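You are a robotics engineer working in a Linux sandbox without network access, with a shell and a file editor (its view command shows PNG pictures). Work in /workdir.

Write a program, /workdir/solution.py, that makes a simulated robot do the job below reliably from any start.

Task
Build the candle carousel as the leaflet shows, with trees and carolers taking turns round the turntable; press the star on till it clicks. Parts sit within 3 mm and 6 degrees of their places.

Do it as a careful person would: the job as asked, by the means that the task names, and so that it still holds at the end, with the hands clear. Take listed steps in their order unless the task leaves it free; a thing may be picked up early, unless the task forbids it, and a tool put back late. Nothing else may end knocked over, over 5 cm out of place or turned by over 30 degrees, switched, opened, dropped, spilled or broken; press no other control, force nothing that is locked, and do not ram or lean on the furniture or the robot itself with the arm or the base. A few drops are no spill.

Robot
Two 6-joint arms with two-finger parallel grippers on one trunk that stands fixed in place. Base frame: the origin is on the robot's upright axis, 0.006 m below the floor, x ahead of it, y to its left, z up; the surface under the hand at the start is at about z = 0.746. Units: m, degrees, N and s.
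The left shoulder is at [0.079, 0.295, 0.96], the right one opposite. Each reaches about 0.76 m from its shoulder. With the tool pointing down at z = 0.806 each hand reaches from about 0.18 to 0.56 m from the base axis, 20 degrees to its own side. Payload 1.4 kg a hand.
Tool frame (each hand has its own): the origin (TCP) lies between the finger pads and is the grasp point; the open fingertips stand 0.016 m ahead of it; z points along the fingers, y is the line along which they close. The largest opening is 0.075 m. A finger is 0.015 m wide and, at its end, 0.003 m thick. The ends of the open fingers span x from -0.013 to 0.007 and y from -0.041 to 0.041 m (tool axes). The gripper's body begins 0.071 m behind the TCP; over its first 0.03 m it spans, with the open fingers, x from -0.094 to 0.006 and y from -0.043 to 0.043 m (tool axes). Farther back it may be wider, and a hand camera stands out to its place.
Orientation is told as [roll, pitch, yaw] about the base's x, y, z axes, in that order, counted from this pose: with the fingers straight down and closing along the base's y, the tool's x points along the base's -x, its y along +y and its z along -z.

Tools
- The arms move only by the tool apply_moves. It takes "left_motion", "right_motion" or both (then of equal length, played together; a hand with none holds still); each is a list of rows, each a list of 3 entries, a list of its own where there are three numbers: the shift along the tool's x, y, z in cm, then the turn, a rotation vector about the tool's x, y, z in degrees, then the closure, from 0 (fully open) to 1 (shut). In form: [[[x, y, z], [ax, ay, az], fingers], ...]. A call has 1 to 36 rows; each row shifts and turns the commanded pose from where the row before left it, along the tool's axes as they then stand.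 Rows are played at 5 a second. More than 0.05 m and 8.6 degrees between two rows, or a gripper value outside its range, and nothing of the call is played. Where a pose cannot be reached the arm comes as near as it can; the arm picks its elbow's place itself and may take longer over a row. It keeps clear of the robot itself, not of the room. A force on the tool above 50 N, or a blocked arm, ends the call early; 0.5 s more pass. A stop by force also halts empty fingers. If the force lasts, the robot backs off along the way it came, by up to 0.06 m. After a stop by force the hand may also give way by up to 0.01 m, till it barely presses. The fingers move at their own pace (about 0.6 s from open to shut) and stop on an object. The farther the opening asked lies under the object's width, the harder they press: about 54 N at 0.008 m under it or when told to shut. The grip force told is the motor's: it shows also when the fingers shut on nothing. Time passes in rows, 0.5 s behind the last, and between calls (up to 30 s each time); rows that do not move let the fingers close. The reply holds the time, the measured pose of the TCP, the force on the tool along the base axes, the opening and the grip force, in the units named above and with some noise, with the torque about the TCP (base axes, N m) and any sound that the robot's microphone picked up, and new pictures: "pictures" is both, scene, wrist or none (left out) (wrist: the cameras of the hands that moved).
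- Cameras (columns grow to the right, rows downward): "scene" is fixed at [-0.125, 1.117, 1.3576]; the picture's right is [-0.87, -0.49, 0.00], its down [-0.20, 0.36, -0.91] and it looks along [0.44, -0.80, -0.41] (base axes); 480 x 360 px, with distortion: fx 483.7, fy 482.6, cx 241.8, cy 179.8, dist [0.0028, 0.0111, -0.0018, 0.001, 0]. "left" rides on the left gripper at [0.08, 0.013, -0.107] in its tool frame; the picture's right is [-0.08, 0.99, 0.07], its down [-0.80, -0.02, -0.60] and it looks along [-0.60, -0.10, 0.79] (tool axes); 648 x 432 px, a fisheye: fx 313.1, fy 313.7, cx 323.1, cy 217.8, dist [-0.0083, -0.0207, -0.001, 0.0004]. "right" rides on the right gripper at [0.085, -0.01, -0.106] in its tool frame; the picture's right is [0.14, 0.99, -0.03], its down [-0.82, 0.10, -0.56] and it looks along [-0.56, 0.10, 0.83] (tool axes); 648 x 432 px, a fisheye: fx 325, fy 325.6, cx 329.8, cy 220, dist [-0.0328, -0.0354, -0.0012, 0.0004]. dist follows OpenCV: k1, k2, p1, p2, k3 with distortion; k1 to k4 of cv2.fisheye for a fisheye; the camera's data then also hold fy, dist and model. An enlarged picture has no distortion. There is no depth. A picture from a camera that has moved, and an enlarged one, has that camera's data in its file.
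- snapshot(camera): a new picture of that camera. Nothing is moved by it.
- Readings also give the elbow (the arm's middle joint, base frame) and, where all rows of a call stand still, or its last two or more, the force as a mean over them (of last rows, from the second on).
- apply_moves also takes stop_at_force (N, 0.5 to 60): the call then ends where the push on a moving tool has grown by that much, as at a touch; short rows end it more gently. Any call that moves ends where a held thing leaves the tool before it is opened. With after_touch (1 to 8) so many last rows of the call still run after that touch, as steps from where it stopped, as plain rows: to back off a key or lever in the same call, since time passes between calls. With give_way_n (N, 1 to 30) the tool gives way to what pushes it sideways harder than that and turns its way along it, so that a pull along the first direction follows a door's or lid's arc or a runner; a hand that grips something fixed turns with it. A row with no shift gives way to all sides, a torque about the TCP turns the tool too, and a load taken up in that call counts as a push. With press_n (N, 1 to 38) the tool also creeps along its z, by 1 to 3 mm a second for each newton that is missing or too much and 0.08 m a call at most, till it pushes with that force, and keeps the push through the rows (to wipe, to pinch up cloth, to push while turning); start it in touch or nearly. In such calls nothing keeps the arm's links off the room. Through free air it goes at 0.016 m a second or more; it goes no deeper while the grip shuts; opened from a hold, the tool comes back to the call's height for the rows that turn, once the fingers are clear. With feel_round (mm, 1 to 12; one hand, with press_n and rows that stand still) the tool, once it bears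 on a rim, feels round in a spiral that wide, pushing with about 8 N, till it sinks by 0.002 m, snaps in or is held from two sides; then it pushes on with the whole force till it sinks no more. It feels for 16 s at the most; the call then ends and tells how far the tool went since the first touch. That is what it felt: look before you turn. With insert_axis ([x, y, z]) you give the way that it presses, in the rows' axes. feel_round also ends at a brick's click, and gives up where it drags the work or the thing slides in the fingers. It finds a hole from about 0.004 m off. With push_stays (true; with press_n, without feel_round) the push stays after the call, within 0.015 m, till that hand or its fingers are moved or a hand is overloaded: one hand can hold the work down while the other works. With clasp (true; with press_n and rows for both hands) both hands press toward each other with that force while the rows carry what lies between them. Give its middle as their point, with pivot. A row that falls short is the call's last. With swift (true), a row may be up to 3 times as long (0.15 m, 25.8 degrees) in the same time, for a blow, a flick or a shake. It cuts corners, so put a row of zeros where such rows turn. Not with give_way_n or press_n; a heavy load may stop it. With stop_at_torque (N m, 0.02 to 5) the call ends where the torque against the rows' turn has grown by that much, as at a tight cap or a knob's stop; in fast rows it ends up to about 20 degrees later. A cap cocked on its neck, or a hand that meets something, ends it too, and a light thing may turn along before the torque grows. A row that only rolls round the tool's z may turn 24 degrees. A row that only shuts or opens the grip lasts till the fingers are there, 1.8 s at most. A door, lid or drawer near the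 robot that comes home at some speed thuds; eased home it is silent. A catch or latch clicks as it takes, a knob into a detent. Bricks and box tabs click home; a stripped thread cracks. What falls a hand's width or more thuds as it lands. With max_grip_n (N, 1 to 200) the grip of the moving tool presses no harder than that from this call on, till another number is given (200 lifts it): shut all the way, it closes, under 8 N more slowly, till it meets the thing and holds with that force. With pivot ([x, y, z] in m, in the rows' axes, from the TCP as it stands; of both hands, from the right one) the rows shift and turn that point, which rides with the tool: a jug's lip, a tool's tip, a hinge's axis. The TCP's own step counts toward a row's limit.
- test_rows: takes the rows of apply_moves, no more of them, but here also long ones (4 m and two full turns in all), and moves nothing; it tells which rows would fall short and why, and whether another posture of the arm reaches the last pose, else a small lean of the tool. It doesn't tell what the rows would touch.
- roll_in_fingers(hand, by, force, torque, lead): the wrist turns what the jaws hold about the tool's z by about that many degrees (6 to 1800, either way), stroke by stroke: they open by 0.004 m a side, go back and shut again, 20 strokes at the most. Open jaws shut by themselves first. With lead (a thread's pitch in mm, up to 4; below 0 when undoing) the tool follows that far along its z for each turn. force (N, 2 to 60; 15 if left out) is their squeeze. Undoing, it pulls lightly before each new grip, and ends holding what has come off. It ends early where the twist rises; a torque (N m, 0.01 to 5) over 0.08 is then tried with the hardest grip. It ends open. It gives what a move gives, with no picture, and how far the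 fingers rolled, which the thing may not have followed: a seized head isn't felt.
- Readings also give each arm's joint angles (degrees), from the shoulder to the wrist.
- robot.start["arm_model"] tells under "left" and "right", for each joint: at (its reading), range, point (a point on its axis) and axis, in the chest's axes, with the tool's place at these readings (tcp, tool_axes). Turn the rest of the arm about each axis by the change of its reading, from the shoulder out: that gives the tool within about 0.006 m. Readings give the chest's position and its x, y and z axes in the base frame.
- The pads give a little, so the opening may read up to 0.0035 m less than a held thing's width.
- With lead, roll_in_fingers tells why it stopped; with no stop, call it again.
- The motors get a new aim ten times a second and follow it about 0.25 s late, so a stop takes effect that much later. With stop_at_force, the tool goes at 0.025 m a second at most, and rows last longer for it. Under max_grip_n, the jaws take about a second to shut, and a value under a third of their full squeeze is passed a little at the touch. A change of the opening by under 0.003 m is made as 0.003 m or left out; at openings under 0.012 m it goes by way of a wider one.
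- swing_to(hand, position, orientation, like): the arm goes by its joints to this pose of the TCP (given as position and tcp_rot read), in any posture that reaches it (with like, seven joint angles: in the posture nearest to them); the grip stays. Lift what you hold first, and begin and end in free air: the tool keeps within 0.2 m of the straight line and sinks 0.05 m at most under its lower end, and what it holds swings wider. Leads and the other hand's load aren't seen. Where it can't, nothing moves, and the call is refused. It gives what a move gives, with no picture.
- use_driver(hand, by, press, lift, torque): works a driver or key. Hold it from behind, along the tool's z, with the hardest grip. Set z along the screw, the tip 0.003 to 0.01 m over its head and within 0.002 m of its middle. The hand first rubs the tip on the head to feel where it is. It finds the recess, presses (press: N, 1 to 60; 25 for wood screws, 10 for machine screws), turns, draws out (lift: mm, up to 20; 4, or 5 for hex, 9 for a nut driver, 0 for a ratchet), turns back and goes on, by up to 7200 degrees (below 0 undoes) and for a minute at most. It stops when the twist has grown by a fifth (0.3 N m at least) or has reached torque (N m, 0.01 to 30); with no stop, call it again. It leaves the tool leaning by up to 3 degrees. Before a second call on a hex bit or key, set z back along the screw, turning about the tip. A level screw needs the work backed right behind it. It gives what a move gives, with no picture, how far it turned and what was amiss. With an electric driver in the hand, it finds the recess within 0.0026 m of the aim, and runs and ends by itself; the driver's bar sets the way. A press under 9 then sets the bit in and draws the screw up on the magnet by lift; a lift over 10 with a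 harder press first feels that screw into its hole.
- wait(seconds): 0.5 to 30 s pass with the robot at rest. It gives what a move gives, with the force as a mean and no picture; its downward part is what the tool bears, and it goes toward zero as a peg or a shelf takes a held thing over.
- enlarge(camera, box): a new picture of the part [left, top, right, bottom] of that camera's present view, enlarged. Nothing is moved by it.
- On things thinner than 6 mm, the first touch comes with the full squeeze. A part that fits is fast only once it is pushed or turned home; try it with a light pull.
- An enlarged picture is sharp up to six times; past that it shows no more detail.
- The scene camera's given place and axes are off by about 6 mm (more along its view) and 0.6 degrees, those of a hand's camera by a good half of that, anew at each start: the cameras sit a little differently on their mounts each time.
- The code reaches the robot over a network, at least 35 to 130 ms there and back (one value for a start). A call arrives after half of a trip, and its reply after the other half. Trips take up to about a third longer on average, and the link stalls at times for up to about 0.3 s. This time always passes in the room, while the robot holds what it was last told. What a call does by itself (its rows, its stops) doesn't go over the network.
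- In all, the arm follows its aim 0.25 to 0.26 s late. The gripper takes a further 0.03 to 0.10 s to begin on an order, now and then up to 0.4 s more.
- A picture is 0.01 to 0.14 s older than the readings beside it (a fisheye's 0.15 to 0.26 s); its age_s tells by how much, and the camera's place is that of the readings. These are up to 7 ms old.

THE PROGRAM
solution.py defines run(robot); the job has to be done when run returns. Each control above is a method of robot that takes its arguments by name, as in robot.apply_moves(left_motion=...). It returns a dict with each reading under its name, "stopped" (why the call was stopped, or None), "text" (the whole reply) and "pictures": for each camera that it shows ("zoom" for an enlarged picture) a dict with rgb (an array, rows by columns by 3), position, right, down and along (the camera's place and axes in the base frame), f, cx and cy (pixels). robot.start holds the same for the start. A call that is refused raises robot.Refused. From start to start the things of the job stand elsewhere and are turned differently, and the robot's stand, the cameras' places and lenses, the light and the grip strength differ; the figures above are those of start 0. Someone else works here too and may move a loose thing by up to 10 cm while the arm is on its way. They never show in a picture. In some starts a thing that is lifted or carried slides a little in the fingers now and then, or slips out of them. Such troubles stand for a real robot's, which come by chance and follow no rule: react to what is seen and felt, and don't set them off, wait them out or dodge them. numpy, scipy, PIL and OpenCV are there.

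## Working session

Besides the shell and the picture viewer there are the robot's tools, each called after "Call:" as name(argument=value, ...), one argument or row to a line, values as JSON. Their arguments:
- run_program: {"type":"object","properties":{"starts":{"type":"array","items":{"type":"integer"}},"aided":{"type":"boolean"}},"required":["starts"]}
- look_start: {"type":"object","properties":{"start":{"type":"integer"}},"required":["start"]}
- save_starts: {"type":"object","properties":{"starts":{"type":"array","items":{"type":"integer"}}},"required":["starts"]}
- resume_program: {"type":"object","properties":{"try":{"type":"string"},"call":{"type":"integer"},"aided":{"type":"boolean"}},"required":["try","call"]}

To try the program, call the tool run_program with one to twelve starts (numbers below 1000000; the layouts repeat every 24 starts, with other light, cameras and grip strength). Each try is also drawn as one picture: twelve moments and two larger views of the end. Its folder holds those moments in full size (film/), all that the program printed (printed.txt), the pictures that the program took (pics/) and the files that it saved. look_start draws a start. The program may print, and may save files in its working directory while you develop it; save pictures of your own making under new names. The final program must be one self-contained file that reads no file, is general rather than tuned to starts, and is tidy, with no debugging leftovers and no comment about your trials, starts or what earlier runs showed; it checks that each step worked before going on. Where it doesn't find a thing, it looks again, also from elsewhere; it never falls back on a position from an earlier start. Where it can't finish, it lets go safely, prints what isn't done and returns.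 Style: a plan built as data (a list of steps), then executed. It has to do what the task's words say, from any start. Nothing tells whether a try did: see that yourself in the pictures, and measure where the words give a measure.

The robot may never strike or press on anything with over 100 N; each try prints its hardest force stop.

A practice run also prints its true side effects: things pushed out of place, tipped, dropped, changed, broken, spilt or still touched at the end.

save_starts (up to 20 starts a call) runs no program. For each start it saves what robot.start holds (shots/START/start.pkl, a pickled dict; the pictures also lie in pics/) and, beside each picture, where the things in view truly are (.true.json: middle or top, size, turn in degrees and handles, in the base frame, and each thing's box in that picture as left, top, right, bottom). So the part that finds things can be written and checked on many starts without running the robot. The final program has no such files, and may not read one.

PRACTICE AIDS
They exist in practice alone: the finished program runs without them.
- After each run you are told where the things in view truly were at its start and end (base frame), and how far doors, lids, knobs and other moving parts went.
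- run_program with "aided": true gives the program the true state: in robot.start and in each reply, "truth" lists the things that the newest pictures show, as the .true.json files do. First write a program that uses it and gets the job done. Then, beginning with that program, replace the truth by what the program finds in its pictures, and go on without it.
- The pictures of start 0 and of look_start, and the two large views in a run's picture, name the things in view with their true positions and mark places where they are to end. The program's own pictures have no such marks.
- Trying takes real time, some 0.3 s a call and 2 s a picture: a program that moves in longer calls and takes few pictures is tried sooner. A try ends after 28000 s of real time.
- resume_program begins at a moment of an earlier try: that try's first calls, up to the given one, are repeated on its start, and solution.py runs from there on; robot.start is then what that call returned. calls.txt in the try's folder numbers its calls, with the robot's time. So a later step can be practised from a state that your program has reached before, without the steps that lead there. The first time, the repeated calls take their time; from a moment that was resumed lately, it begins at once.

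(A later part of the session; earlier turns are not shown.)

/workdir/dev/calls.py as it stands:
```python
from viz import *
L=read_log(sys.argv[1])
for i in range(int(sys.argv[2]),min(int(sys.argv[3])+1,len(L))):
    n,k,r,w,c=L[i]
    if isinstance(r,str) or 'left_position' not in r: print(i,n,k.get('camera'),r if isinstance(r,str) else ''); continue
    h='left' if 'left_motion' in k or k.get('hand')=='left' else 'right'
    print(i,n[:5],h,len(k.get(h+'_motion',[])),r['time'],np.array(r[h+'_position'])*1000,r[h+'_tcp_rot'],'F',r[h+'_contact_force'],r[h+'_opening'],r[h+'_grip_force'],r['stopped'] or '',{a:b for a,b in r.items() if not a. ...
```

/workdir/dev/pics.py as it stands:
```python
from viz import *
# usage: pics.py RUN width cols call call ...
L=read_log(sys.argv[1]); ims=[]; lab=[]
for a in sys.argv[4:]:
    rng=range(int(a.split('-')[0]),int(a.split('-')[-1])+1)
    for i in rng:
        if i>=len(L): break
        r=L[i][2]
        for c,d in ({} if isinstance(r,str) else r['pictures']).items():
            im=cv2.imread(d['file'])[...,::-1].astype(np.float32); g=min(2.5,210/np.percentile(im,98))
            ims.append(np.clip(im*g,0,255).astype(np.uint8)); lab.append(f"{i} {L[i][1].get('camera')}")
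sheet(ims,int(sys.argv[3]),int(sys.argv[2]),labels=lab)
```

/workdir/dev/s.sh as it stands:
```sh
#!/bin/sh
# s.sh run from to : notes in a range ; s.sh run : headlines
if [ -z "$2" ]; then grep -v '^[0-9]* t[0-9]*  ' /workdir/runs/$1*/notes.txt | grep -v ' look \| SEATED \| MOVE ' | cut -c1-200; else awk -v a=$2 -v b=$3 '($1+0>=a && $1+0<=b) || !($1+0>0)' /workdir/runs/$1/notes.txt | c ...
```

View /workdir/runs/029_start65/film.png

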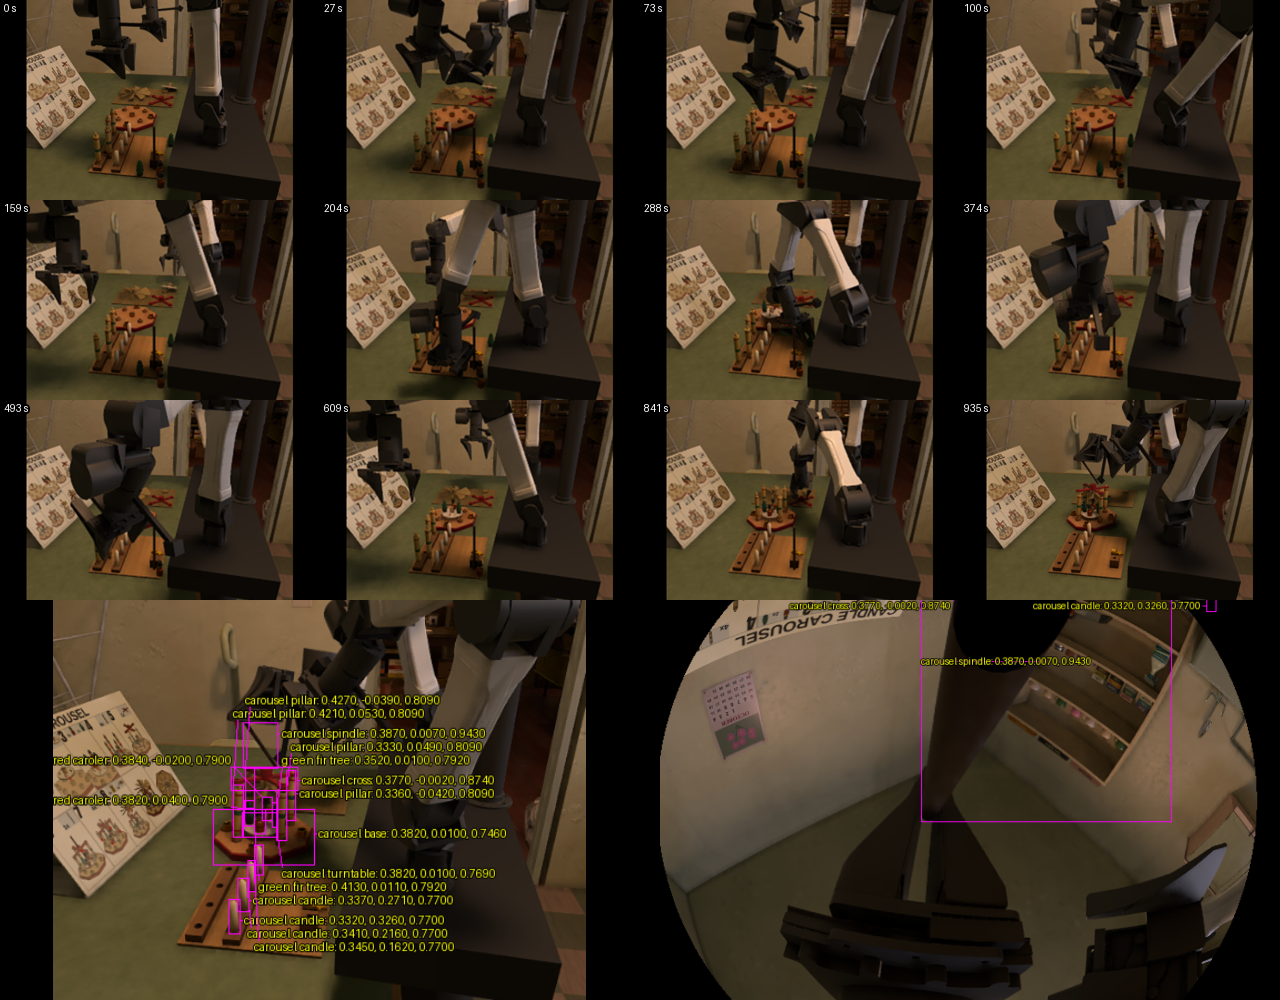

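```bash
cd /workdir && sh dev/s.sh 029_start65 440 489 200 | grep -v '^ \|^Refused\|^$' | head -60; cd dev; python calls.py 029_start65 462 488 | grep apply | cut -c1-140
```

```text
440 t855   build 2 0.72 ([-0.7 -1.1 -1.1 -0.1 -0.2 -0.3] [-0.3 0.4 -0.8 -0.4 -0.3 0.6])
440 t855   load (0.70) [-4.9 -0.2 0.9 0.2 -0.2 -0.5]
442 t859  bring [0.9 -0.8 1.5 -0.1 -0.2 -0.2] [0.3 -0.4 0.7 -0.1 -0.0 0.1] [-0.5 -0.3 -0.9]
444 t859   build 2 0.73 ([-0.1 -0.3 -0.8 0.0 0.0 -0.0] [0.2 -0.4 0.2 0.0 0.0 0.0])
444 t859   load (0.72) [-0.1 0.0 0.1 -0.2 0.0 -0.0]
444 t859  lined up [0.3 -0.1 1.5 -0.2 -0.1 -0.0]
447 t862   build 2 0.73 ([0.6 -0.3 -0.1 0.0 -0.1 0.0] [-0.3 0.3 -0.3 -0.0 -0.1 -0.0])
447 t862   load (0.69) [0.1 -0.0 -0.1 0.0 0.1 -0.0]
447 t862  home 0.00 [-0.8 1.5 -0.3 0.1 0.2 -0.0]
451 t866   build 2 0.74 ([-1.9 1.7 0.4 0.2 0.0 0.2] [0.1 -0.2 -0.0 0.0 0.0 -0.0])
451 t866 SEATED cross [0.3 -0.8 0.1 -0.1 0.1 -0.1] (0.74 0.68) at [0.4 -0.8 132.9]
451 t866 MOVE spindle [0.0 0.0 36.9] right 1.43 tilt 48.00 (132 142)
454 t875   near [-3.5 -2.3 -4.7 -0.3 0.6 0.9] ()
455 t875   close spindle [-0.2 6.8 1.6 0.0 -0.1 -0.0] (0.92)
457 t878  approach [0.2 2.0 -0.1 0.1 0.1 0.1] [0.2 0.6 0.9 -0.0 0.0 -0.0] open 30.10
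458 t880  approach [1.1 -0.8 -0.0 -0.1 0.0 -0.1] [1.1 -0.8 -0.0 -0.1 0.0 -0.1] open 30.10
461 t883  approach [-0.1 -1.6 -1.7 -0.0 0.0 -0.0] [0.1 -1.1 -1.6 -0.0 0.0 -0.1] open 30.10
462 t885  closed 5.60 of 7.50 [0.2 0.4 -0.0 0.1 -0.0 -0.0] [-0.3 -0.7 1.6]
463 t887   build 0 0.00 ([0.0 0.0 0.0 0.0 0.0 0.0] [0.0 0.0 0.0 0.0 0.0 0.0])
467 t897   build 1 0.78 ([-2.3 2.4 -3.0 0.0 -0.3 -0.1] [0.0 0.0 0.0 0.0 0.0 0.0])
468 t897   load (0.78) [-0.3 0.1 -1.6 0.2 -0.6 -0.2]
469 t899  bring [-0.4 -0.2 1.1 0.1 -0.0 -0.0] [-0.4 -0.2 1.1 0.1 -0.0 -0.0] [-0.6 -0.4 0.1]
470 t899   build 1 0.80 ([-0.2 -0.0 -0.1 0.0 -0.0 0.0] [0.0 0.0 0.0 0.0 0.0 0.0])
471 t899   load (0.78) [-0.8 0.0 1.0 0.0 -0.1 0.0]
471 t899  lined up [-1.3 -1.1 1.1 0.0 0.0 -0.0]
473 t902  bring [0.6 0.6 1.7 0.3 -0.3 0.0] [0.4 0.7 0.8 0.1 -0.1 0.1] [1.4 0.0 0.7]
474 t902   build 1 0.79 ([-0.1 -0.1 -0.0 0.0 -0.0 0.0] [0.0 0.0 0.0 0.0 0.0 0.0])
475 t902   load (0.77) [0.2 -0.0 -0.2 0.0 0.0 -0.0]
475 t902  lined up [0.6 0.9 0.8 0.2 -0.1 0.0]
477 t907   build 1 0.48 ([0.1 0.5 -0.1 -0.1 0.0 -0.0] [0.0 0.0 0.0 0.0 0.0 0.0])
478 t907   load (0.48 0.38 0.43 0.42 0.37 0.48 0.41 0.62) [36.7 0.5 -66.8 -0.1 28.5 0.2]
478 t907  home 0.00 [1.1 2.0 -68.4 10.2 -9.9 -0.3]
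482 t915  bring [-33.6 -32.6 -56.3 -7.4 8.1 -0.5] [-33.6 -31.8 -55.7 -7.3 7.9 -0.2] [1.3 2.1 5.4]
483 t915   build 1 0.47 ([0.0 0.3 0.0 -0.0 -0.0 -0.0] [0.0 0.0 0.0 0.0 0.0 0.0])
484 t915   load (0.52 0.44 0.44 0.48 0.37 0.61 0.32 0.61) [2.3 1.2 -50.8 -0.5 20.2 0.6]
484 t915  lined up [2.8 3.6 -56.3 6.6 -6.7 -0.6]
488 t921  bring [-14.3 -13.0 -53.8 -1.8 2.2 -0.1] [-14.9 -11.6 -53.7 -1.8 2.1 0.1] [1.0 -1.1 5.8]
489 t921   build 1 0.68 ([0.2 0.0 0.1 -0.0 0.0 -0.0] [0.0 0.0 0.0 0.0 0.0 0.0])
462 apply right 3 885.0 [205.1 339.8 916.7] [-6.5, -56.5, 98.8] F [-0.3, -0.7, 1.6] 0.0056 56.2  
463 apply right 6 886.8 [204.3 337.3 954.6] [-6.5, -56.4, 98.9] F [0.4, 0.0, -0.8] 0.0056 56.6  
464 apply right 19 891.4 [ 369.7   21.5 1062.6] [-1.9, -55.7, 51.2] F [-1.5, -1.8, -1.0] 0.0056 55.6  
465 apply left 14 895.1 [247.6  82.8 975.4] [-2.3, -41.1, -25.7] F [0.9, -0.8, -0.2] 0.0385 0.1  
466 apply left 3 896.7 [247.1  84.1 976. ] [-2.1, -41.0, -25.7] F [-0.3, 0.1, -0.4] 0.0749 0.1  
469 apply right 4 899.0 [ 373.8   24.6 1047.9] [-1.5, -55.4, 50.9] F [-0.6, -0.4, 0.1] 0.0053 56.5  
472 apply right 3 901.0 [ 372.1   24.2 1047.1] [-1.4, -55.0, 50.9] F [0.9, 1.5, -0.1] 0.0053 56.3  
473 apply right 2 902.1 [ 371.7   23.9 1048. ] [-1.5, -55.2, 51.0] F [1.4, 0.0, 0.7] 0.0053 56.6  
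476 apply right 19 907.4 [ 396.5   51.5 1036.6] [-4.2, -69.7, 53.8] F [0.7, 1.4, 6.9] 0.0053 56.7  
479 apply right 12 911.6 [ 382.9   35.8 1022.3] [-151.4, -84.4, -159.3] F [1.0, 2.3, 5.1] 0.0053 56.2  
480 apply right 2 912.7 [ 382.9   35.5 1022. ] [-151.2, -84.5, -159.5] F [1.0, 1.8, 5.0] 0.0053 55.9  
481 apply right 2 913.7 [ 383.6   35.1 1021.8] [-151.9, -84.6, -159.3] F [0.8, 1.7, 5.2] 0.0053 56.0  
482 apply right 2 914.8 [ 383.2   35.5 1021.7] [-151.6, -84.6, -159.3] F [1.3, 2.1, 5.4] 0.0053 55.9  
485 apply right 9 918.0 [ 375.2   27.8 1022. ] [-169.1, -72.8, -142.4] F [0.0, -0.2, 6.2] 0.0053 55.8  
486 apply right 2 919.1 [ 377.3   25.1 1021.7] [-169.0, -72.8, -142.8] F [-0.7, -1.3, 5.0] 0.0053 56.2  
487 apply right 2 920.2 [ 376.6   25.8 1021.8] [-169.2, -72.8, -142.6] F [-0.3, -1.0, 5.9] 0.0053 55.8  
488 apply right 2 921.2 [ 376.6   25.8 1021.8] [-169.2, -72.8, -142.6] F [1.0, -1.1, 5.8] 0.0053 55.4  
```

```bash
cd /workdir && for d in runs/02[5-9]*; do [ -f $d/notes.txt ] && { echo -n "$d "; awk '/MOVE spindle/{f=1; printf "%s %s tilt %s: ", $8,$9,$11} f&&/ build /{printf "%s/%s ", $4, $5} /SEATED spindle/{f=0}' $d/notes.txt | cut -c1-150; echo; }; done; cd dev; python pics.py 029_start65 420 3 474-475 477-478
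```

```text
runs/026_start55 left 1.32 tilt 32.00: 1/0.80 2/0.78 2/0.78 2/0.79 2/0.78 2/0.79 2/0.78 2/0.79 

runs/026_start56 right 1.35 tilt 48.00: 0/0.00 1/0.66 1/0.68 1/0.67 2/0.74 2/0.75 2/0.76 2/0.76 

runs/026_start57 left 1.29 tilt 40.00: 1/0.81 1/0.75 2/0.77 2/0.78 2/0.81 2/0.79 2/0.79 2/0.79 

runs/026_start58 left 1.27 tilt 32.00: 1/0.81 2/0.78 2/0.77 2/0.78 2/0.78 2/0.79 2/0.79 

runs/026_start59 left 1.27 tilt 32.00: 1/0.77 2/0.72 2/0.73 2/0.75 2/0.75 2/0.76 2/0.78 

runs/026_start60 left 1.35 tilt 32.00: 1/0.80 2/0.78 2/0.79 2/0.81 2/0.81 2/0.81 2/0.80 

runs/028_start63 left 1.29 tilt 40.00: 1/0.74 2/0.69 2/0.71 2/0.74 2/0.75 2/0.77 2/0.77 

runs/028_start64 left 1.27 tilt 40.00: 1/0.82 1/0.75 1/0.75 2/0.80 2/0.81 2/0.79 2/0.81 

runs/028_start65 
runs/028_start66 
runs/028_start67 left 1.29 tilt 32.00: 1/0.80 2/0.75 2/0.76 2/0.80 2/0.79 2/0.80 2/0.80 

runs/028_start68 
runs/028_start69 left 1.34 tilt 40.00: 1/0.82 2/0.78 2/0.79 2/0.79 2/0.79 2/0.80 2/0.79 

runs/028_start70 left 1.29 tilt 32.00: 1/0.83 2/0.79 2/0.80 2/0.81 2/0.80 2/0.80 2/0.80 2/0.81 

runs/028_start71 
runs/029_start65 right 1.43 tilt 48.00: 0/0.00 1/0.78 1/0.80 1/0.79 1/0.48 1/0.47 1/0.68 1/0.65 1/0.64 

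runs/029_start66 left 1.23 tilt 40.00: 1/0.77 2/0.76 2/0.76 2/0.79 2/0.78 2/0.78 2/0.78 

runs/029_start68 left 1.33 tilt 32.00: 1/0.79 1/0.73 2/0.76 2/0.77 1/0.73 2/0.77 2/0.78 2/0.79 2/0.79 2/0.78 

runs/029_start71 left 1.42 tilt 24.00: 1/0.79 2/0.76 2/0.77 2/0.78 2/0.79 2/0.79 2/0.79 

runs/029_start72 left 1.36 tilt 40.00: 1/0.78 1/0.71 1/0.73 1/0.57 1/0.72 1/0.74 2/0.76 2/0.76 2/0.77 2/0.77 
```

View /tmp/m.png

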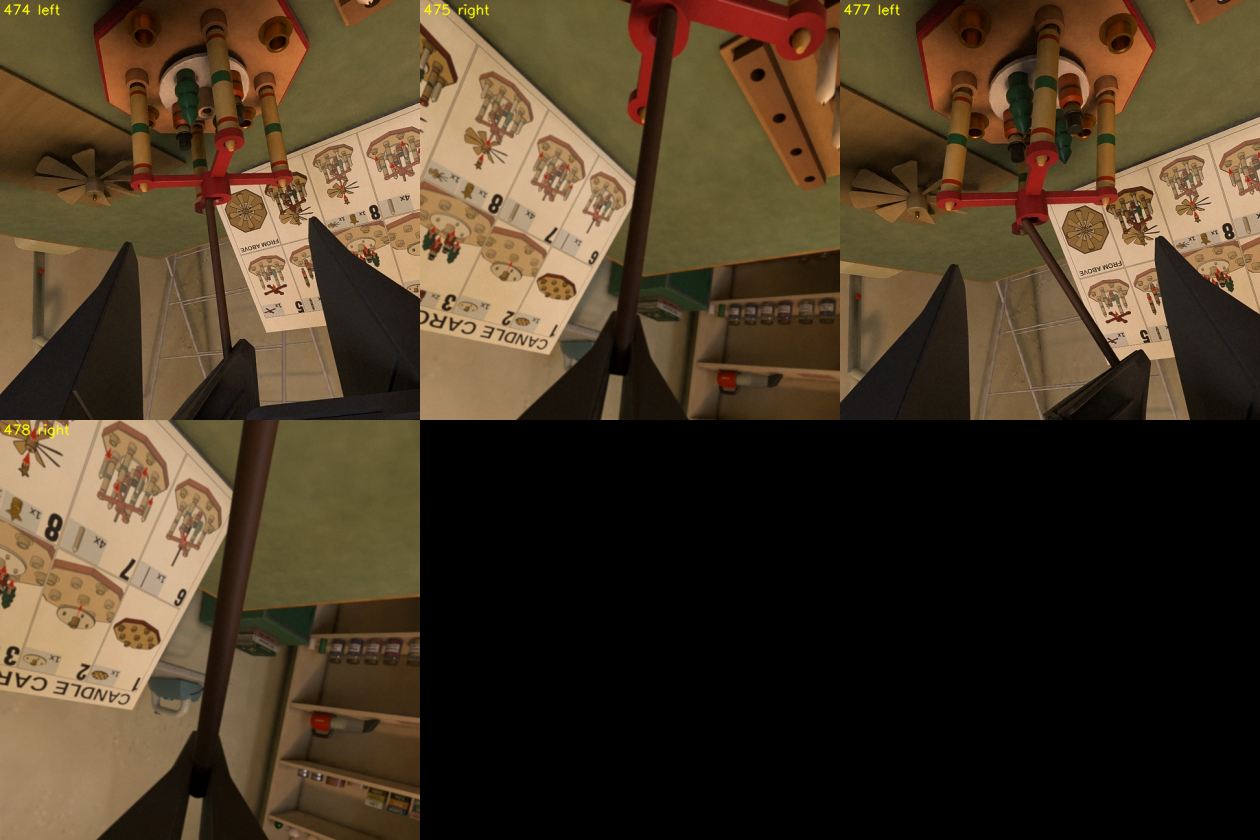

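```bash
cd /workdir && sh dev/s.sh 029_start72 | head -12; grep -n "MOVE candle\|SEATED candle" runs/029_start72/notes.txt | cut -c1-160; echo; sh dev/s.sh 029_start71 | cut -c1-150 | grep -v INSPECT | head -50; grep -h END runs/029*/notes.txt
```

```text
49 t95 stock 8 ((pillar 0.79) (spindle 0.79) (star 0.95) (candle 0.70) (candle 0.65) (candle 0.62) (candle 0.57)) ()
70 t150 BASE [488.6 -7.7 739.4] [-98.5 -20.0 0.0]
89 t184 BASE at [-6.8 -6.0 0.0 0.0 0.0 0.3]
489 t730 SECOND LOOK
495 t741 SECOND LOOK
499 t746 TROUBLE stand the candles in the cups : the candle does not sit in its place 
507 t757 INSPECT ((turntable 0.62 False) (caroler 0.61 False) (tree 0.49 False) (tree 0.61 False) (caroler 0.63 False) (pillar 0.75 False) (pillar 0.77 False) (pillar 0.72 False) (pillar 0.83 False) (
527 t798 stock 10 () (candle)
531 t814 stock 12 ((candle 0.81)) ()
534 t832 BASE [386.1 -32.9 739.4] [0.0 0.0 0.0]
534 t832 TROUBLE stand the candles in the cups : no hand can take the candle to its place 
543 t856 INSPECT ((turntable 0.59 False) (caroler 0.68 False) (tree 0.44 False) (tree 0.64 False) (caroler 0.66 False) (pillar 0.71 False) (pillar 0.74 False) (pillar 0.72 False) (pillar 0.79 False) (
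284:408 t605 MOVE candle [-0.0 -85.0 18.8] right 1.08 tilt 40.00 (44 54)
302:434 t647 SEATED candle [0.3 -0.4 0.2 0.0 0.1 0.0] (0.82 0.76) at [0.2 -85.4 19.0]
303:434 t647 MOVE candle [85.0 0.0 18.8] left 1.58 tilt 16.00 (44 54)
321:458 t679 SEATED candle [0.3 -0.1 0.1 0.0 0.1 -0.0] (0.70 0.65) at [85.3 -0.1 18.9]
322:458 t679 MOVE candle [-85.0 0.0 18.8] left 1.16 tilt 16.00 (44 54)
348:489 t730 SEATED candle [-2.6 -1.9 0.1 -1.3 1.7 0.0] (0.43 0.46) at [-87.7 -1.5 18.9]
351:495 t741 SEATED candle [2.4 -1.8 -4.7 0.7 1.5 0.0] (0.04 0.06) at [-82.9 -2.0 14.3]
354:499 t746 SEATED candle [-0.5 2.1 -3.0 2.5 -0.7 -0.0] (0.04 0.05) at [-85.3 2.0 15.9]

47 t98 stock 8 ((turntable 0.75) (candle 0.73) (pillar 0.73) (pillar 0.72) (candle 0.61) (candle 0.56) (candle 0.52)) ()
68 t162 BASE [397.4 28.5 733.8] [0.0 0.0 0.0]
517 t732 TROUBLE stand the candles in the cups : the candle did not go in 
553 t801 stock 10 ((candle 0.83) (candle 0.44)) ()
559 t818 scrutiny candle [330.1 352.9 771.8] 0.66 merit 0.00 0.80 spare -0.03
563 t830 stock 14 ((candle 0.30)) ()
566 t850 BASE [397.2 28.8 733.8] [0.0 0.0 0.0]
610 t922 SECOND LOOK
614 t927 SECOND LOOK
617 t933 TROUBLE stand the candles in the cups : the candle does not sit in its place 
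646 t991 stock 10 ((candle 0.35)) ()
650 t1006 scrutiny candle [411.4 27.5 797.8] 0.98 merit 0.00 0.32 spare -0.51
654 t1017 stock 13 ((candle 0.61)) ()
657 t1033 BASE [397.0 28.2 733.8] [0.0 0.0 0.0]
657 t1033 STAGE candle left 5.63 for inf hold (44 54)
660 t1050 NEARBY candle ()
660 t1050 TROUBLE stand the candles in the cups : the candle is not where it was 
691 t1115 stock 10 ((candle 0.92) (candle 0.48)) ()
697 t1132 scrutiny candle [400.3 30.4 800.9] 0.43 merit 0.00 0.45 spare -0.38
701 t1139 stock 14 ((candle 0.72)) ()
704 t1160 BASE [396.9 28.3 733.8] [0.0 0.0 0.0]
707 t1170 NEARBY candle ()
707 t1170 TROUBLE stand the candles in the cups : the candle is not where it was 
736 t1233 stock 10 ((candle 0.78)) ()
739 t1239 BASE [396.9 28.2 733.8] [0.0 0.0 0.0]
741 t1243 NEARBY candle ((0.38 [-21.4 -34.0 -9.3 -78.8 -40.6 107.8]))
741 t1243 TROUBLE stand the candles in the cups : the candle is not where it was 
770 t1300 stock 10 ((candle 0.90)) ()
773 t1306 BASE [396.9 28.1 733.8] [0.0 0.0 0.0]
798 t1361 STAGE candle right 4.65 for 27.39 hold (44 54)
862 t1467 STAGE star left 12.93 for inf hold (21.60)
865 t1483 TROUBLE put the star on the fan : there is no room to grip the star 
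897 t1548 stock 10 () ()
897 t1548 BASE [397.6 29.6 733.8] [0.0 0.0 0.0]
897 t1548 STAGE star left 14.45 for inf hold (21.60)
898 t1561 TROUBLE put the star on the fan : there is no room for the left arm 
929 t1619 stock 10 () ()
929 t1619 BASE [399.8 29.8 733.8] [0.0 0.0 0.0]
929 t1619 STAGE star left 17.72 for inf hold (21.60)
943 t1653 STAGE star right 4.83 for 6.97 hold (9)
956 t1685 TROUBLE put the star on the fan : the hand did not get to the star 
990 t1749 stock 10 () ()
990 t1749 BASE [400.4 29.2 733.8] [0.0 0.0 0.0]
990 t1749 STAGE star left 6.72 for 12.08 hold (9)
1041 t1839 PRESS left 2.02 lever 17.62
1061 t1871 END 591 MB
504 t935 END 595 MB
550 t843 END 580 MB
557 t813 END 593 MB
1061 t1871 END 591 MB
690 t1192 END 593 MB
```

```bash
cd /workdir && sed -n 140,340p src/e_pictures.py
```

```text
    def edge_maps(self, level):
        """For each direction of an edge's normal, how well (percent) each pixel lies on such an edge."""
        if ("maps", level) not in self.cache:
            gx, gy = self.slopes(level)
            a, b = (cv2.GaussianBlur(m.sum(-1), (0, 0), 0.6) for m in (gx * gx - gy * gy, 2 * gx * gy))
            size, angle = np.hypot(a, b) ** 0.5, np.arctan2(b, a) / 2
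            columns, rows = np.meshgrid(*(np.arange(n, dtype=np.float32) for n in size.shape[::-1]))
            beside = [cv2.remap(size, columns + s * np.cos(angle), rows + s * np.sin(angle), cv2.INTER_LINEAR)
                      for s in (-1, 1, -3, 3)]
            crest = np.maximum(size - np.minimum(beside[2], beside[3]) - 1, 0) * (size >= np.maximum(*beside[:2]))
            crest = crest ** 2 / (crest ** 2 + 9)
            maps = [crest * np.maximum(np.cos(2 * (angle - np.pi * k / DIRECTIONS)), 0) ** 3 for k in range(DIRECTIONS)]
            self.cache["maps", level] = np.array([percent(cv2.GaussianBlur(m, (0, 0), 1.0) * 2.5) for m in maps])
        return self.cache["maps", level]

    def edge_score(self, pixels, normals, level):
        """How well points with these normals lie on edges, from 0 to about 1 each."""
        maps = self.edge_maps(level)
        bins = np.rint(np.arctan2(normals[..., 1], normals[..., 0]) / np.pi * DIRECTIONS).astype(int) % DIRECTIONS
        at = np.clip(np.rint(pixels / 2 ** level).astype(int), 0, np.array(maps.shape[:0:-1]) - 1)
        return maps[bins, at[..., 1], at[..., 0]] / 100

    def edges_near(self, pixels, normals, reach):
        """Offsets (pixels) and weights of the strongest edges along each normal."""
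        level = int(np.clip(np.log2(reach / 6), 0, 3))
        half = int(np.ceil(reach / 2 ** level)) + 1
        tangents = normals[:, ::-1] * [-1, 1]
        spots = (pixels[:, None, None] / 2 ** level + np.arange(-half, half + 1)[:, None, None] * normals[:, None, None]
                 + np.array([-2.0, 0, 2.0])[:, None] * tangents[:, None, None])
        spots = spots.reshape(len(pixels), -1, 2).astype(np.float32)
        gx, gy = (cv2.remap(s, spots, None, cv2.INTER_LINEAR).reshape(len(pixels), -1, 3, 3).mean(2)
                  for s in self.slopes(level))
        across = norm(gx * normals[:, :1, None] + gy * normals[:, 1:, None])
        skew = norm(gx * tangents[:, :1, None] + gy * tangents[:, 1:, None])[:, 1:-1]
        before, here, after = across[:, :-2], across[:, 1:-1], across[:, 2:]
        size = np.maximum(here - 1.5 * skew - 1, 0) * ((here > before) & (here >= after))
        offsets = np.arange(1 - half, half) + 0.5 * (after - before) / np.maximum(2 * here - before - after, 1e-6)
        best = np.argsort(-size, axis=1)[:, :3]
        size = np.take_along_axis(size, best, 1)
        return np.take_along_axis(offsets, best, 1) * 2 ** level * (size > 0), size / (size + 3)


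class Trace:
    """The edges of a body that a picture should show."""

    def __init__(self, picture, body, others=(), spacing=6):
        self.picture, self.body = picture, body
        step = max(spacing * picture.grain(body.position), 0.6 * MM)
        points, directions, outward = body.outline(picture.camera.position, step)
        seen = picture.shows(points + SKIN * outward, [body] + [b for b in others if b is not body])
        self.local = place(inverse(body.world), points[seen])
        self.directions = directions[seen] @ body.world[:3, :3]
        self.update()

    def update(self):
        self.points = place(self.body.world, self.local)
        self.pixels = self.picture.pixels(self.points)
        ahead = self.picture.pixels(place(self.body.world, self.local + 1e-5 * self.directions))
        self.normals = unit(ahead - self.pixels)[:, ::-1] * [1, -1]

    def match(self, reach):
        """Note the edges within reach (m) of each point, and how a shift of the point moves it over them."""
        self.pull = np.stack([((self.picture.pixels(self.points + 1e-5 * axis) - self.pixels) * self.normals).sum(1)
                              for axis in np.eye(3)], 1) / 1e-5
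        self.reach = max(reach * np.median(norm(self.pull)), 2.5)
        self.offsets, self.weights = self.picture.edges_near(self.pixels, self.normals, self.reach)

    def support(self, slack=0.35 * MM):
        """For each point, how clearly an edge lies on it."""
        if not len(self.points):
            return np.zeros(0)
        self.update()
        self.match(2 * slack)
        return (np.minimum(2 * self.weights, 1) * (np.abs(self.offsets) < self.reach / 2.2)).max(1)


def rarity(normals):
    """Weights that give edges of a rare direction more say."""
    weights = 1 / (0.25 + ((normals @ normals.T) ** 8).mean(1))
    return weights / weights.sum()


def leeway(frame, shift, angle, pivot=None, axes=None):
    """One-sigma twists of a frame, as columns: shifts along and turns about axes through pivot."""
    axes = np.eye(3) if axes is None else axes
    arm = np.zeros(3) if pivot is None else frame.position - pivot
    twists = [np.r_[size * axis, 0, 0, 0] for size, axis in zip(np.broadcast_to(shift, 3), axes.T) if size]
    twists += [size * np.r_[np.cross(axis, arm), axis] for size, axis in zip(np.broadcast_to(angle, 3), axes.T) if size]
    return np.array(twists).T


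class Fit:
    """Moves the loose frames, within their leeway, till the bodies' edges lie on those of the pictures."""

    def __init__(self, pictures, bodies, loose, others=()):
        self.pictures, self.bodies, self.loose = pictures, bodies, loose
        self.others = list(dict.fromkeys(list(bodies) + list(others)))
        ends = np.cumsum([0] + [twists.shape[1] for twists in loose.values()])
        self.columns = {frame: slice(a, b) for frame, a, b in zip(loose, ends, ends[1:])}
        self.moved, self.outset = np.zeros(ends[-1]), {frame: frame.local for frame in loose}
        self.stiffness = np.eye(ends[-1])
        self.traces, self.score = [], 0.0

    def trace(self, reach):
        traces = [Trace(picture, body, self.others) for picture in self.pictures for body in self.bodies]
        self.traces = [trace for trace in traces if len(trace.points) > 3]
        for trace in self.traces:
            trace.match(reach)
        return bool(self.traces)

    def motion(self, points, frame, against):
        """How points riding on frame move against another frame, for each free parameter."""
        result = np.zeros((len(points), 3, len(self.moved)))
        for sign, chain in ((1, frame.chain()), (-1, against.chain())):
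            for link in (link for link in chain if link in self.loose):
                twists = self.loose[link]
                swing = np.cross(twists[3:].T[None], (points - link.position)[:, None])
                result[:, :, self.columns[link]] += sign * (twists[:3] + swing.transpose(0, 2, 1))
        return result

    def apply(self, step):
        for frame in sorted(self.loose, key=lambda frame: -len(frame.chain())):
            frame.world = nudged(frame.world, self.loose[frame] @ step[self.columns[frame]])
        self.moved += step

    def seek(self, picture, bodies, reach):
        """Slide the bodies together over a picture, by up to reach (m), to where they fit best."""
        traces = [Trace(picture, body, self.others) for body in bodies]
        points, pixels, normals = (np.concatenate([getattr(t, name) for t in traces])
                                   for name in ("points", "pixels", "normals"))
        if len(points) < 10:
            return self
        middle, thin = points.mean(0), slice(None, None, 1 + len(points) // 400)
        span = reach / picture.grain(middle)
        level = picture.level_for(min(reach / 6, 0.9 * MM), middle)
        steps = np.arange(-np.ceil(span / 2 ** level), np.ceil(span / 2 ** level) + 1) * 2 ** level
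        shifts = np.stack(np.meshgrid(steps, steps), -1).reshape(-1, 2)
        scores = picture.edge_score(pixels[thin] + shifts[:, None], normals[thin], level) @ rarity(normals[thin])
        best = shifts[np.argmax(scores * (1 - 0.15 * (norm(shifts) / span) ** 2))]
        self.score = scores.max()
        slope = (picture.pixels(middle + 1e-5 * np.eye(3)) - picture.pixels(middle)).T / 1e-5
        effect = slope @ self.motion(middle[None], bodies[0], picture.camera)[0]
        gain = np.linalg.solve(self.stiffness, effect.T)
        self.apply(gain @ np.linalg.solve(effect @ gain + 0.25 * np.eye(2), best))
        self.stiffness += effect.T @ effect / 4 ** level
        return self

    def try_spins(self, body):
        """Turn a resting body about its own axis to where it fits best."""
        trials, count = [], 18 if body.kind.period else 1
        poses = body.world @ spun(np.arange(count) / count * body.kind.period)
        lowest = place(poses, body.corners)[..., 2].min(1)
        for body.world in poses[lowest > lowest.max() - 2.5 * MM]:
            traces = [Trace(picture, body) for picture in self.pictures]
            scores = [t.picture.edge_score(t.pixels, t.normals, t.picture.level_for(MM, body.position)) for t in traces]
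            trials.append((np.concatenate(scores + [np.zeros(5)]).mean(), body.world))
        body.world = max(trials, key=lambda trial: trial[0])[1]
        return self

    def settle(self, *reaches):
        """Refine with edges looked for within each of these distances (m) in turn."""
        for reach in reaches:
            if not self.trace(reach):
                break
            effect = np.concatenate([np.einsum("ni,nik->nk", t.pull, self.motion(t.points, t.body, t.picture.camera))
                                     for t in self.traces])
            offsets = np.concatenate([t.offsets for t in self.traces])
            weights = np.concatenate([t.weights for t in self.traces])
            spans = np.concatenate([np.full(len(t.points), t.reach) for t in self.traces])
            step = np.zeros(len(self.moved))
            for share in (0.5, 0.4, 0.33, 0.27, 0.22, 0.2):
                width = np.maximum(share * spans, 0.6)
                belief = weights * np.exp(-0.5 * ((offsets - (effect @ step)[:, None]) / width[:, None]) ** 2)
                total = belief.sum(1) + 1e-9
                weighted = effect.T * total / (total + 0.15) / (2 * width) ** 2
                self.stiffness = weighted @ effect + np.eye(len(step))
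                step = np.linalg.solve(self.stiffness, weighted @ ((belief * offsets).sum(1) / total) - self.moved)
            self.apply(step)
        return self

    def undo(self):
        for frame, local in self.outset.items():
            frame.local = local

    def support(self, *bodies):
        """The share of the bodies' visible edges that the pictures bear out."""
        return np.concatenate([np.zeros(5)] + [t.support() for t in self.traces if t.body in bodies]).mean()

    def misses(self, body):
        """Whether the pictures should show a body well, but show neither its edges nor its colours."""
        clear = [t.picture for t in self.traces
                 if t.body is body and share_in_sight(t.picture, body, self.others) > 0.7]
        return bool(clear) and (self.support(body) < body.kind.contrast
                                and paint_score(clear, body.kind.marks, body.world[None], body.scale)[0] < 0.15)
```

```bash
cd /workdir && sh dev/s.sh 029_start72 458 490 150; cd dev; python calls.py 029_start72 466 490 | grep apply | cut -c1-140; python pics.py 029_start72 320 4 478-489
```

```text
458 t679   build 2 0.75 ([-1.0 0.2 -0.1 0.2 -0.0 -0.1] [-0.2 -0.4 -0.4 0.1 -0.1 0.0])
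458 t679 SEATED candle [0.3 -0.1 0.1 0.0 0.1 -0.0] (0.70 0.65) at [85.3 -0.1 18.9]
458 t679 MOVE candle [-85.0 0.0 18.8] left 1.16 tilt 16.00 (44 54)
460 t686   near [2.2 -0.3 0.1 -0.0 0.2 0.0] ()
461 t686   close candle [-0.1 1.4 1.6 -0.0 -0.3 0.0] (0.96)
462 t688  approach [-0.1 0.1 1.2 0.1 -0.1 -0.1] [-0.1 0.1 1.2 0.1 -0.1 -0.1] open 38.00
463 t690  approach [-0.4 0.4 0.3 -0.1 0.0 -0.3] [-0.4 0.4 0.3 -0.1 0.0 -0.3] open 38.00
465 t692  approach [-0.5 1.0 -0.1 -0.1 -0.1 -0.2] [-0.5 0.1 0.1 0.1 0.1 -0.0] open 38.00
466 t694  closed 13.50 of 14.74 [-0.5 -0.1 -0.1 -0.0 0.1 0.0] [-0.2 0.7 0.5]
467 t696   build 0 0.00 ([0.0 0.0 0.0 0.0 0.0 0.0] [0.0 0.0 0.0 0.0 0.0 0.0])
472 t710   build 2 0.72 ([0.3 1.8 -2.0 0.3 -0.1 -0.1] [1.2 2.0 -2.1 0.3 -0.6 -0.0])
472 t710   load (0.52 0.51 0.51 0.22 0.38 0.24 0.59 0.15) [-22.0 0.0 -11.6 0.0 -25.8 0.0]
473 t716  bring [0.3 -0.1 -1.2 0.1 -0.1 -0.0] [0.3 -0.1 -1.2 0.1 -0.1 -0.0] [-0.1 0.8 -0.2]
475 t716   build 2 0.71 ([1.9 0.9 -1.4 -0.3 -0.2 0.4] [-0.5 -0.1 0.1 -0.0 -0.0 -0.1])
475 t716   load (0.61 0.08 0.31 0.53 0.33 0.39 0.26 0.19) [1.3 -0.1 1.2 0.1 0.9 0.1]
475 t716  lined up [-3.2 -2.0 0.2 -0.3 0.8 -0.4]
477 t720  bring [0.7 -0.8 0.8 -0.3 -0.1 0.1] [0.2 0.6 0.4 0.1 0.1 0.1] [0.9 -1.4 0.3]
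479 t720   build 2 0.71 ([-0.3 -0.1 -0.1 -0.0 -0.1 -0.1] [-0.1 -0.1 -0.4 0.1 -0.0 -0.0])
479 t720   load (0.61 0.28 0.28 0.40 0.28 0.44 0.21 0.25) [-1.0 0.1 -0.9 -0.1 -1.1 -0.1]
479 t720  lined up [1.4 1.7 0.5 0.8 -0.7 0.2]
480 t722  bring [-0.1 0.4 -1.2 0.2 -0.1 0.2] [-0.1 0.4 -1.2 0.2 -0.1 0.2] [0.5 0.4 -0.4]
482 t722   build 2 0.71 ([-0.3 -0.1 0.0 0.1 0.1 -0.1] [-0.4 0.2 0.1 -0.0 -0.0 -0.1])
482 t722   load (0.61 0.28 0.22 0.36 0.40 0.46 0.28 0.27) [1.1 -0.2 1.0 0.1 1.2 0.1]
482 t722  lined up [-0.9 -0.6 -1.2 -0.7 0.7 0.3]
485 t725   build 2 0.71 ([0.7 -0.1 0.3 -0.1 -0.0 -0.0] [0.6 0.6 -0.1 -0.0 0.1 0.0])
485 t725   load (0.32 0.07 0.25 0.11 0.19 0.25 0.26 0.22) [0.8 0.1 0.7 -0.1 -0.3 -0.1]
485 t725  home 0.00 [-2.2 -2.1 2.7 0.1 -0.2 -0.1]
489 t730   build 2 0.71 ([0.9 1.2 0.1 0.3 -0.1 0.2] [-0.1 -0.2 0.2 -0.0 -0.0 0.0])
489 t730 SEATED candle [-2.6 -1.9 0.1 -1.3 1.7 0.0] (0.43 0.46) at [-87.7 -1.5 18.9]
489 t730 SECOND LOOK
466 apply left 3 693.8 [388.  276.3 801.9] [2.4, 15.9, 93.5] F [-0.2, 0.7, 0.5] 0.0135 54.2  
467 apply left 6 695.6 [387.1 276.2 842.5] [2.3, 15.9, 93.5] F [0.0, -0.4, -1.4] 0.0135 53.6  
468 apply right 10 698.4 [ 327.3 -411.6 1015.1] [0.6, -24.3, 11.9] F [0.6, 0.4, 0.1] 0.0749 0.1  
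469 apply left 36 706.6 [266.   43.  884.4] [-0.2, 3.9, -87.7] F [-1.6, 2.0, 0.0] 0.0133 53.9  
470 apply left 15 710.2 [301.  -28.5 855. ] [-0.6, 17.2, -141.7] F [-0.4, 0.2, -0.5] 0.0133 53.9  
473 apply left 18 716.0 [303.6 -29.4 841.6] [0.4, 42.8, -141.2] F [-0.1, 0.8, -0.2] 0.0133 53.8  
476 apply left 3 718.5 [300.5 -30.9 841.3] [-0.3, 42.2, -142.3] F [0.3, 0.2, -0.7] 0.0133 53.8  
477 apply left 2 719.5 [302.  -31.1 841.7] [0.2, 42.1, -141.7] F [0.9, -1.4, 0.3] 0.0133 54.1  
480 apply left 3 722.0 [302.7 -30.6 843.2] [-0.2, 42.8, -142.1] F [0.5, 0.4, -0.4] 0.0133 54.0  
483 apply left 7 725.3 [303.9 -28.9 820.7] [-0.2, 42.1, -141.6] F [-0.6, 1.3, 0.6] 0.0133 54.3  
486 apply left 3 728.1 [303.9 -29.2 820.8] [0.0, 42.0, -141.5] F [-0.4, 1.0, 0.5] 0.0252 0.0  
487 apply left 7 729.5 [284.4 -45.  848.6] [0.3, 42.2, -141.5] F [0.9, 0.3, -0.6] 0.0252 0.1  
490 apply left 22 735.7 [ 329.5  308.9 1010. ] [-1.2, -19.2, -31.1] F [0.8, -0.2, 1.2] 0.0252 0.1  
```

View /tmp/m.png

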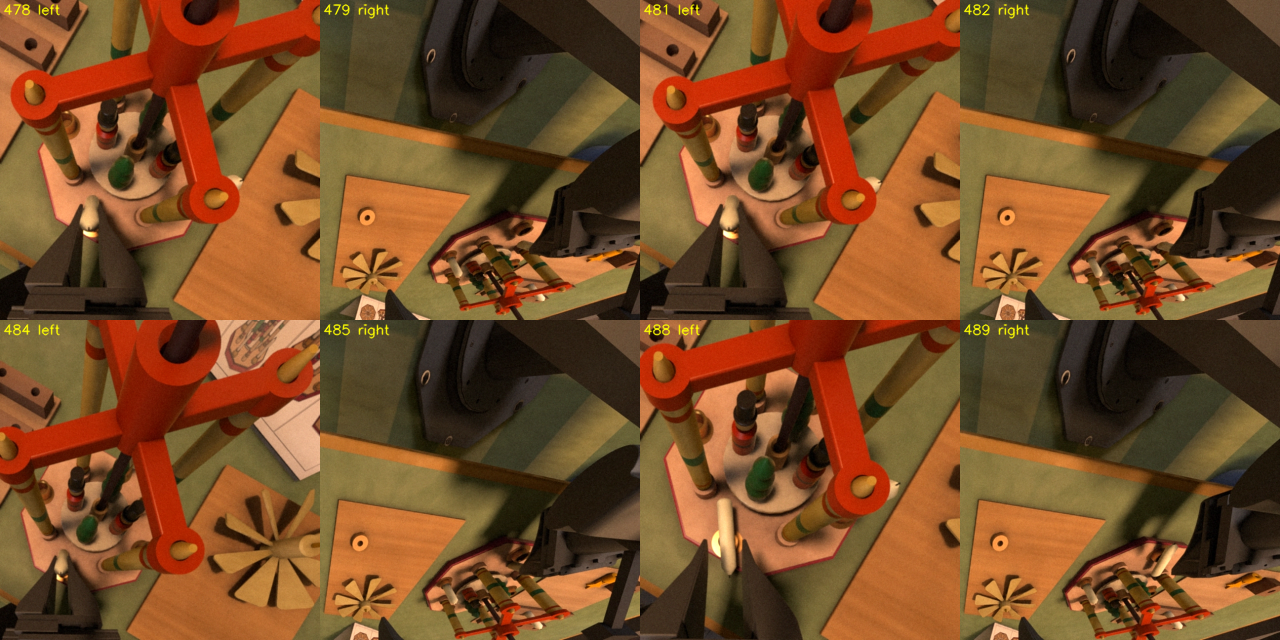

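```bash
cd /workdir/dev && cat viz.py | head -60; cat load.py; ls
```

```text
from load import *
def draw(pic,bodies,others=(),up=1,gain=None,crop=False):
    im=pic.rgb.astype(np.float32); g=gain or min(2.5,200/np.percentile(im,98)); im=np.clip(im*g,0,255).astype(np.uint8)
    im=cv2.resize(im,None,fx=up,fy=up,interpolation=cv2.INTER_CUBIC); allp=[]
    for b in bodies:
        t=Trace(pic,b,list(bodies)+list(others),spacing=5/up)
        for p,s in zip(t.pixels,t.support()):
            q=(p+.5)*up-.5; allp.append(q)
            cv2.circle(im,(int(q[0]*16),int(q[1]*16)),12,(0,255,255) if s>.4 else (60,60,255),-1,cv2.LINE_AA,4)
    if crop and allp:
        a=np.maximum(np.min(allp,0)-25,0).astype(int); b=(np.max(allp,0)+25).astype(int); im=im[a[1]:b[1],a[0]:b[0]]
    return im
def sheet(ims,cols=3,w=None,out='/tmp/m.png',labels=None):
    if w: ims=[cv2.resize(i,None,fx=w/max(i.shape[:2]),fy=w/max(i.shape[:2]),interpolation=cv2.INTER_AREA) for i in ims]
    W=max(i.shape[1] for i in ims);H=max(i.shape[0] for i in ims)
    S=np.zeros((H*((len(ims)+cols-1)//cols),W*min(cols,len(ims)),3),np.uint8)
    for k,i in enumerate(ims):
        y,x=k//cols*H,k%cols*W; S[y:y+i.shape[0],x:x+i.shape[1]]=i
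        cv2.putText(S,str(labels[k] if labels else k),(x+3,y+14),0,.45,(255,255,0),1,cv2.LINE_AA)
    cv2.imwrite(out,S[...,::-1])
def read_tool(r,h): return pose(r[h+'_position'],Rotation.from_euler('xyz',r[h+'_tcp_rot'],degrees=True).as_matrix()@FINGERS_DOWN)
def xviews(run):
    log=pickle.load(open(f'/workdir/runs/{run}/log.pkl','rb')); out=[]; last=None; cams={}
    for i,(name,k,r,cmd) in enumerate(log):
        if 'left_position' in r: last=r; cams={}
        for c,d in r['pictures'].items():
            h=k['camera'] if c=='zoom' else c
            if h=='scene': continue
            if h not in cams: cams[h]=Frame(camera_pose(d))
            p=Picture(d,cams[h]); p.hand=h; p.call=i; p.reading=last; p.told=camera_pose(d); p.tool=read_tool(last,h); p.cmd=cmd; p.zoom=c=='zoom'; out.append(p)
    return log,out
class PairFit(Fit):
    def __init__(s,pairs,loose,others=()):
        super().__init__([],[],loose,others); s.pairs=pairs
    def trace(s,reach):
        s.traces=[t for t in (Trace(p,b,s.others) for p,b in s.pairs) if len(t.points)>3]
        for t in s.traces: t.match(reach)
        return bool(s.traces)
def fit_shape(make,par,free,items,reaches=(1.5*MM,1*MM,.6*MM,.4*MM,.4*MM),sig=1.0,others=()):
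    """items: list of (pairs of picture and body, loose dict). make(par, body)."""
    par=dict(par); p0=dict(par)
    for reach in reaches:
        n=len(free); H=np.eye(n)/sig**2; g=-np.array([par[k]-p0[k] for k in free])/sig**2; back=[]
        for pairs,loose in items:
            for pic,body in pairs: body.solids=make(par,body)
            F=PairFit(pairs,loose,others).settle(reach); A=[];B=[];R=[];W=[]
            for pic,body in pairs:
                step=max(4*pic.grain(body.position),.3*MM); eye=pic.camera.position; sol=body.solids
                P,D,O=body.outline(eye,step); seen=pic.shows(P+SKIN*O,[body]+list(others))
                if seen.sum()<5: continue
                t=Trace(pic,body); t.local=place(inverse(body.world),P[seen]); t.directions=D[seen]@body.world[:3,:3]; t.update(); t.match(reach)
                J=[]
                for k in free:
                    body.solids=make({**par,k:par[k]+1e-5},body); Q=body.outline(eye,step)[0]
                    J.append(((Q-P)[seen]*t.pull).sum(1)/1e-5 if len(Q)==len(P) and np.abs(Q-P).max()<1e-5 else np.zeros(seen.sum()))
                body.solids=sol; wd=max(t.reach*.35,.7)
                b=t.weights*np.exp(-.5*(t.offsets/wd)**2); tot=b.sum(1)+1e-9
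                A.append(np.array(J).T); B.append(np.einsum('ni,nik->nk',t.pull,F.motion(t.points,body,pic.camera))); R.append(t.offsets[np.arange(len(b)),b.argmax(1)]); W.append(tot/(tot+.15)/(2*wd)**2)
            if not A: continue
            A,B,R,W=map(np.concatenate,(A,B,R,W)); BB=np.linalg.inv((B.T*W)@B+np.eye(B.shape[1])); AB=(A.T*W)@B
import glob,sys,pickle,json,time,os
for _f in sorted(glob.glob(os.environ.get('SRC','/workdir/src')+'/*.py')): exec(compile(open(_f).read(),_f,'exec'))
np.set_printoptions(precision=2,suppress=True,linewidth=170)
UNITS=np.array([MM]*3+[DEG]*3)
class _L: robot=None; f=None
def note(*a):
    def fmt(x):
        if isinstance(x,(float,np.floating)): return f'{x:.2f}'
        if isinstance(x,np.ndarray): return '['+' '.join(f'{v:.1f}' for v in x.ravel())+']'
        if isinstance(x,(list,tuple)): return '('+' '.join(map(fmt,x))+')'
        return str(x)
    s=(f'{_L.robot.n} t{_L.robot.t:.0f} ' if _L.robot else '')+' '.join(map(fmt,a))
    print(s,file=_L.f,flush=True)
import io,traceback
def _fixed():
    d={k.name:k for k in list(KIT)+[BASE,RACK]}; d['SHELF']=SHELF
    for k in list(KIT)+[BASE,RACK]: d[k.name+'.solids']=k.solids
    for i,st in enumerate(PLAN):
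        for j,s in enumerate(st.seats): d.setdefault(f'seat.{s.kind.name}.{j}',s)
    return d
def checkpoint(B):
    if _L.f is None: return
    ids={id(v):k for k,v in _fixed().items()}; ids[id(_L.robot)]='robot'
    class P(pickle.Pickler):
        def persistent_id(s,o): return ids.get(id(o))
    with open(f'ck_{_L.robot.n}.pkl','wb') as f: P(f).dump(B)
def restore(run,n,robot):
    d=_fixed(); d['robot']=robot
    class P(pickle.Unpickler):
        def persistent_load(s,k): return d[k]
    B=P(open(f'/workdir/runs/{run}/ck_{n}.pkl','rb')).load()
    if not hasattr(B,'lost'): B.lost=[]
    if not hasattr(B,'calibrated'): B.calibrated=True
    for a in B.arms:
        if not hasattr(a,'strain'): a.strain=np.zeros(6)
        if not hasattr(a,'camera_data'): a.camera_data=pickle.load(open('/workdir/shots/2/start.pkl','rb'))['pictures'][a.hand]
    return B
def begin(robot,n=0):
    from harness import Recorder
    _L.robot=Recorder(robot,n); _L.f=open('notes.txt','w'); return _L.robot
__pycache__
build.py
calib.pkl
calls.py
cand.pkl
ck.py
close.pkl
e1.py
e2.py
e3.py
e4.py
e5.py
e6.py
e7.py
e8.py
e9.py
ed.py
f_base.py
f_base2.py
f_base3.py
f_fing.py
f_fing0.py
f_fric.py
f_fric2.py
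f_fric3.py
f_fric4.py
f_fric5.py
f_hand.py
f_kin.py
f_lay.py
f_rack.py
fake.py
gaps.py
harness.py
heard.py
jl.py
labels.pkl
load.py
mk_labels.py
mk_scr.py
mk_survey.py
mk_survey2.py
mksol.sh
mkx.sh
mont.py
par.sh
pics.py
plot.py
q.py
s.sh
shapes.py
stats.py
survey.pkl
survey2.pkl
t1.py
t2.py
t3.py
t4.py
t5.py
t6.py
t7.py
t_base.py
t_cal.py
t_cal2.py
t_find.py
t_find2.py
t_find3.py
t_plan.py
t_press.py
t_room.py
t_route.py
t_scr.py
t_star.py
t_star2.py
t_view.py
t_yel.py
tm.py
truth.py
v1.py
v10.py
v2.py
v3.py
v4.py
v5.py
v6.py
v7.py
v8.py
v9.py
viz.py
x1.py
xlib.py
```

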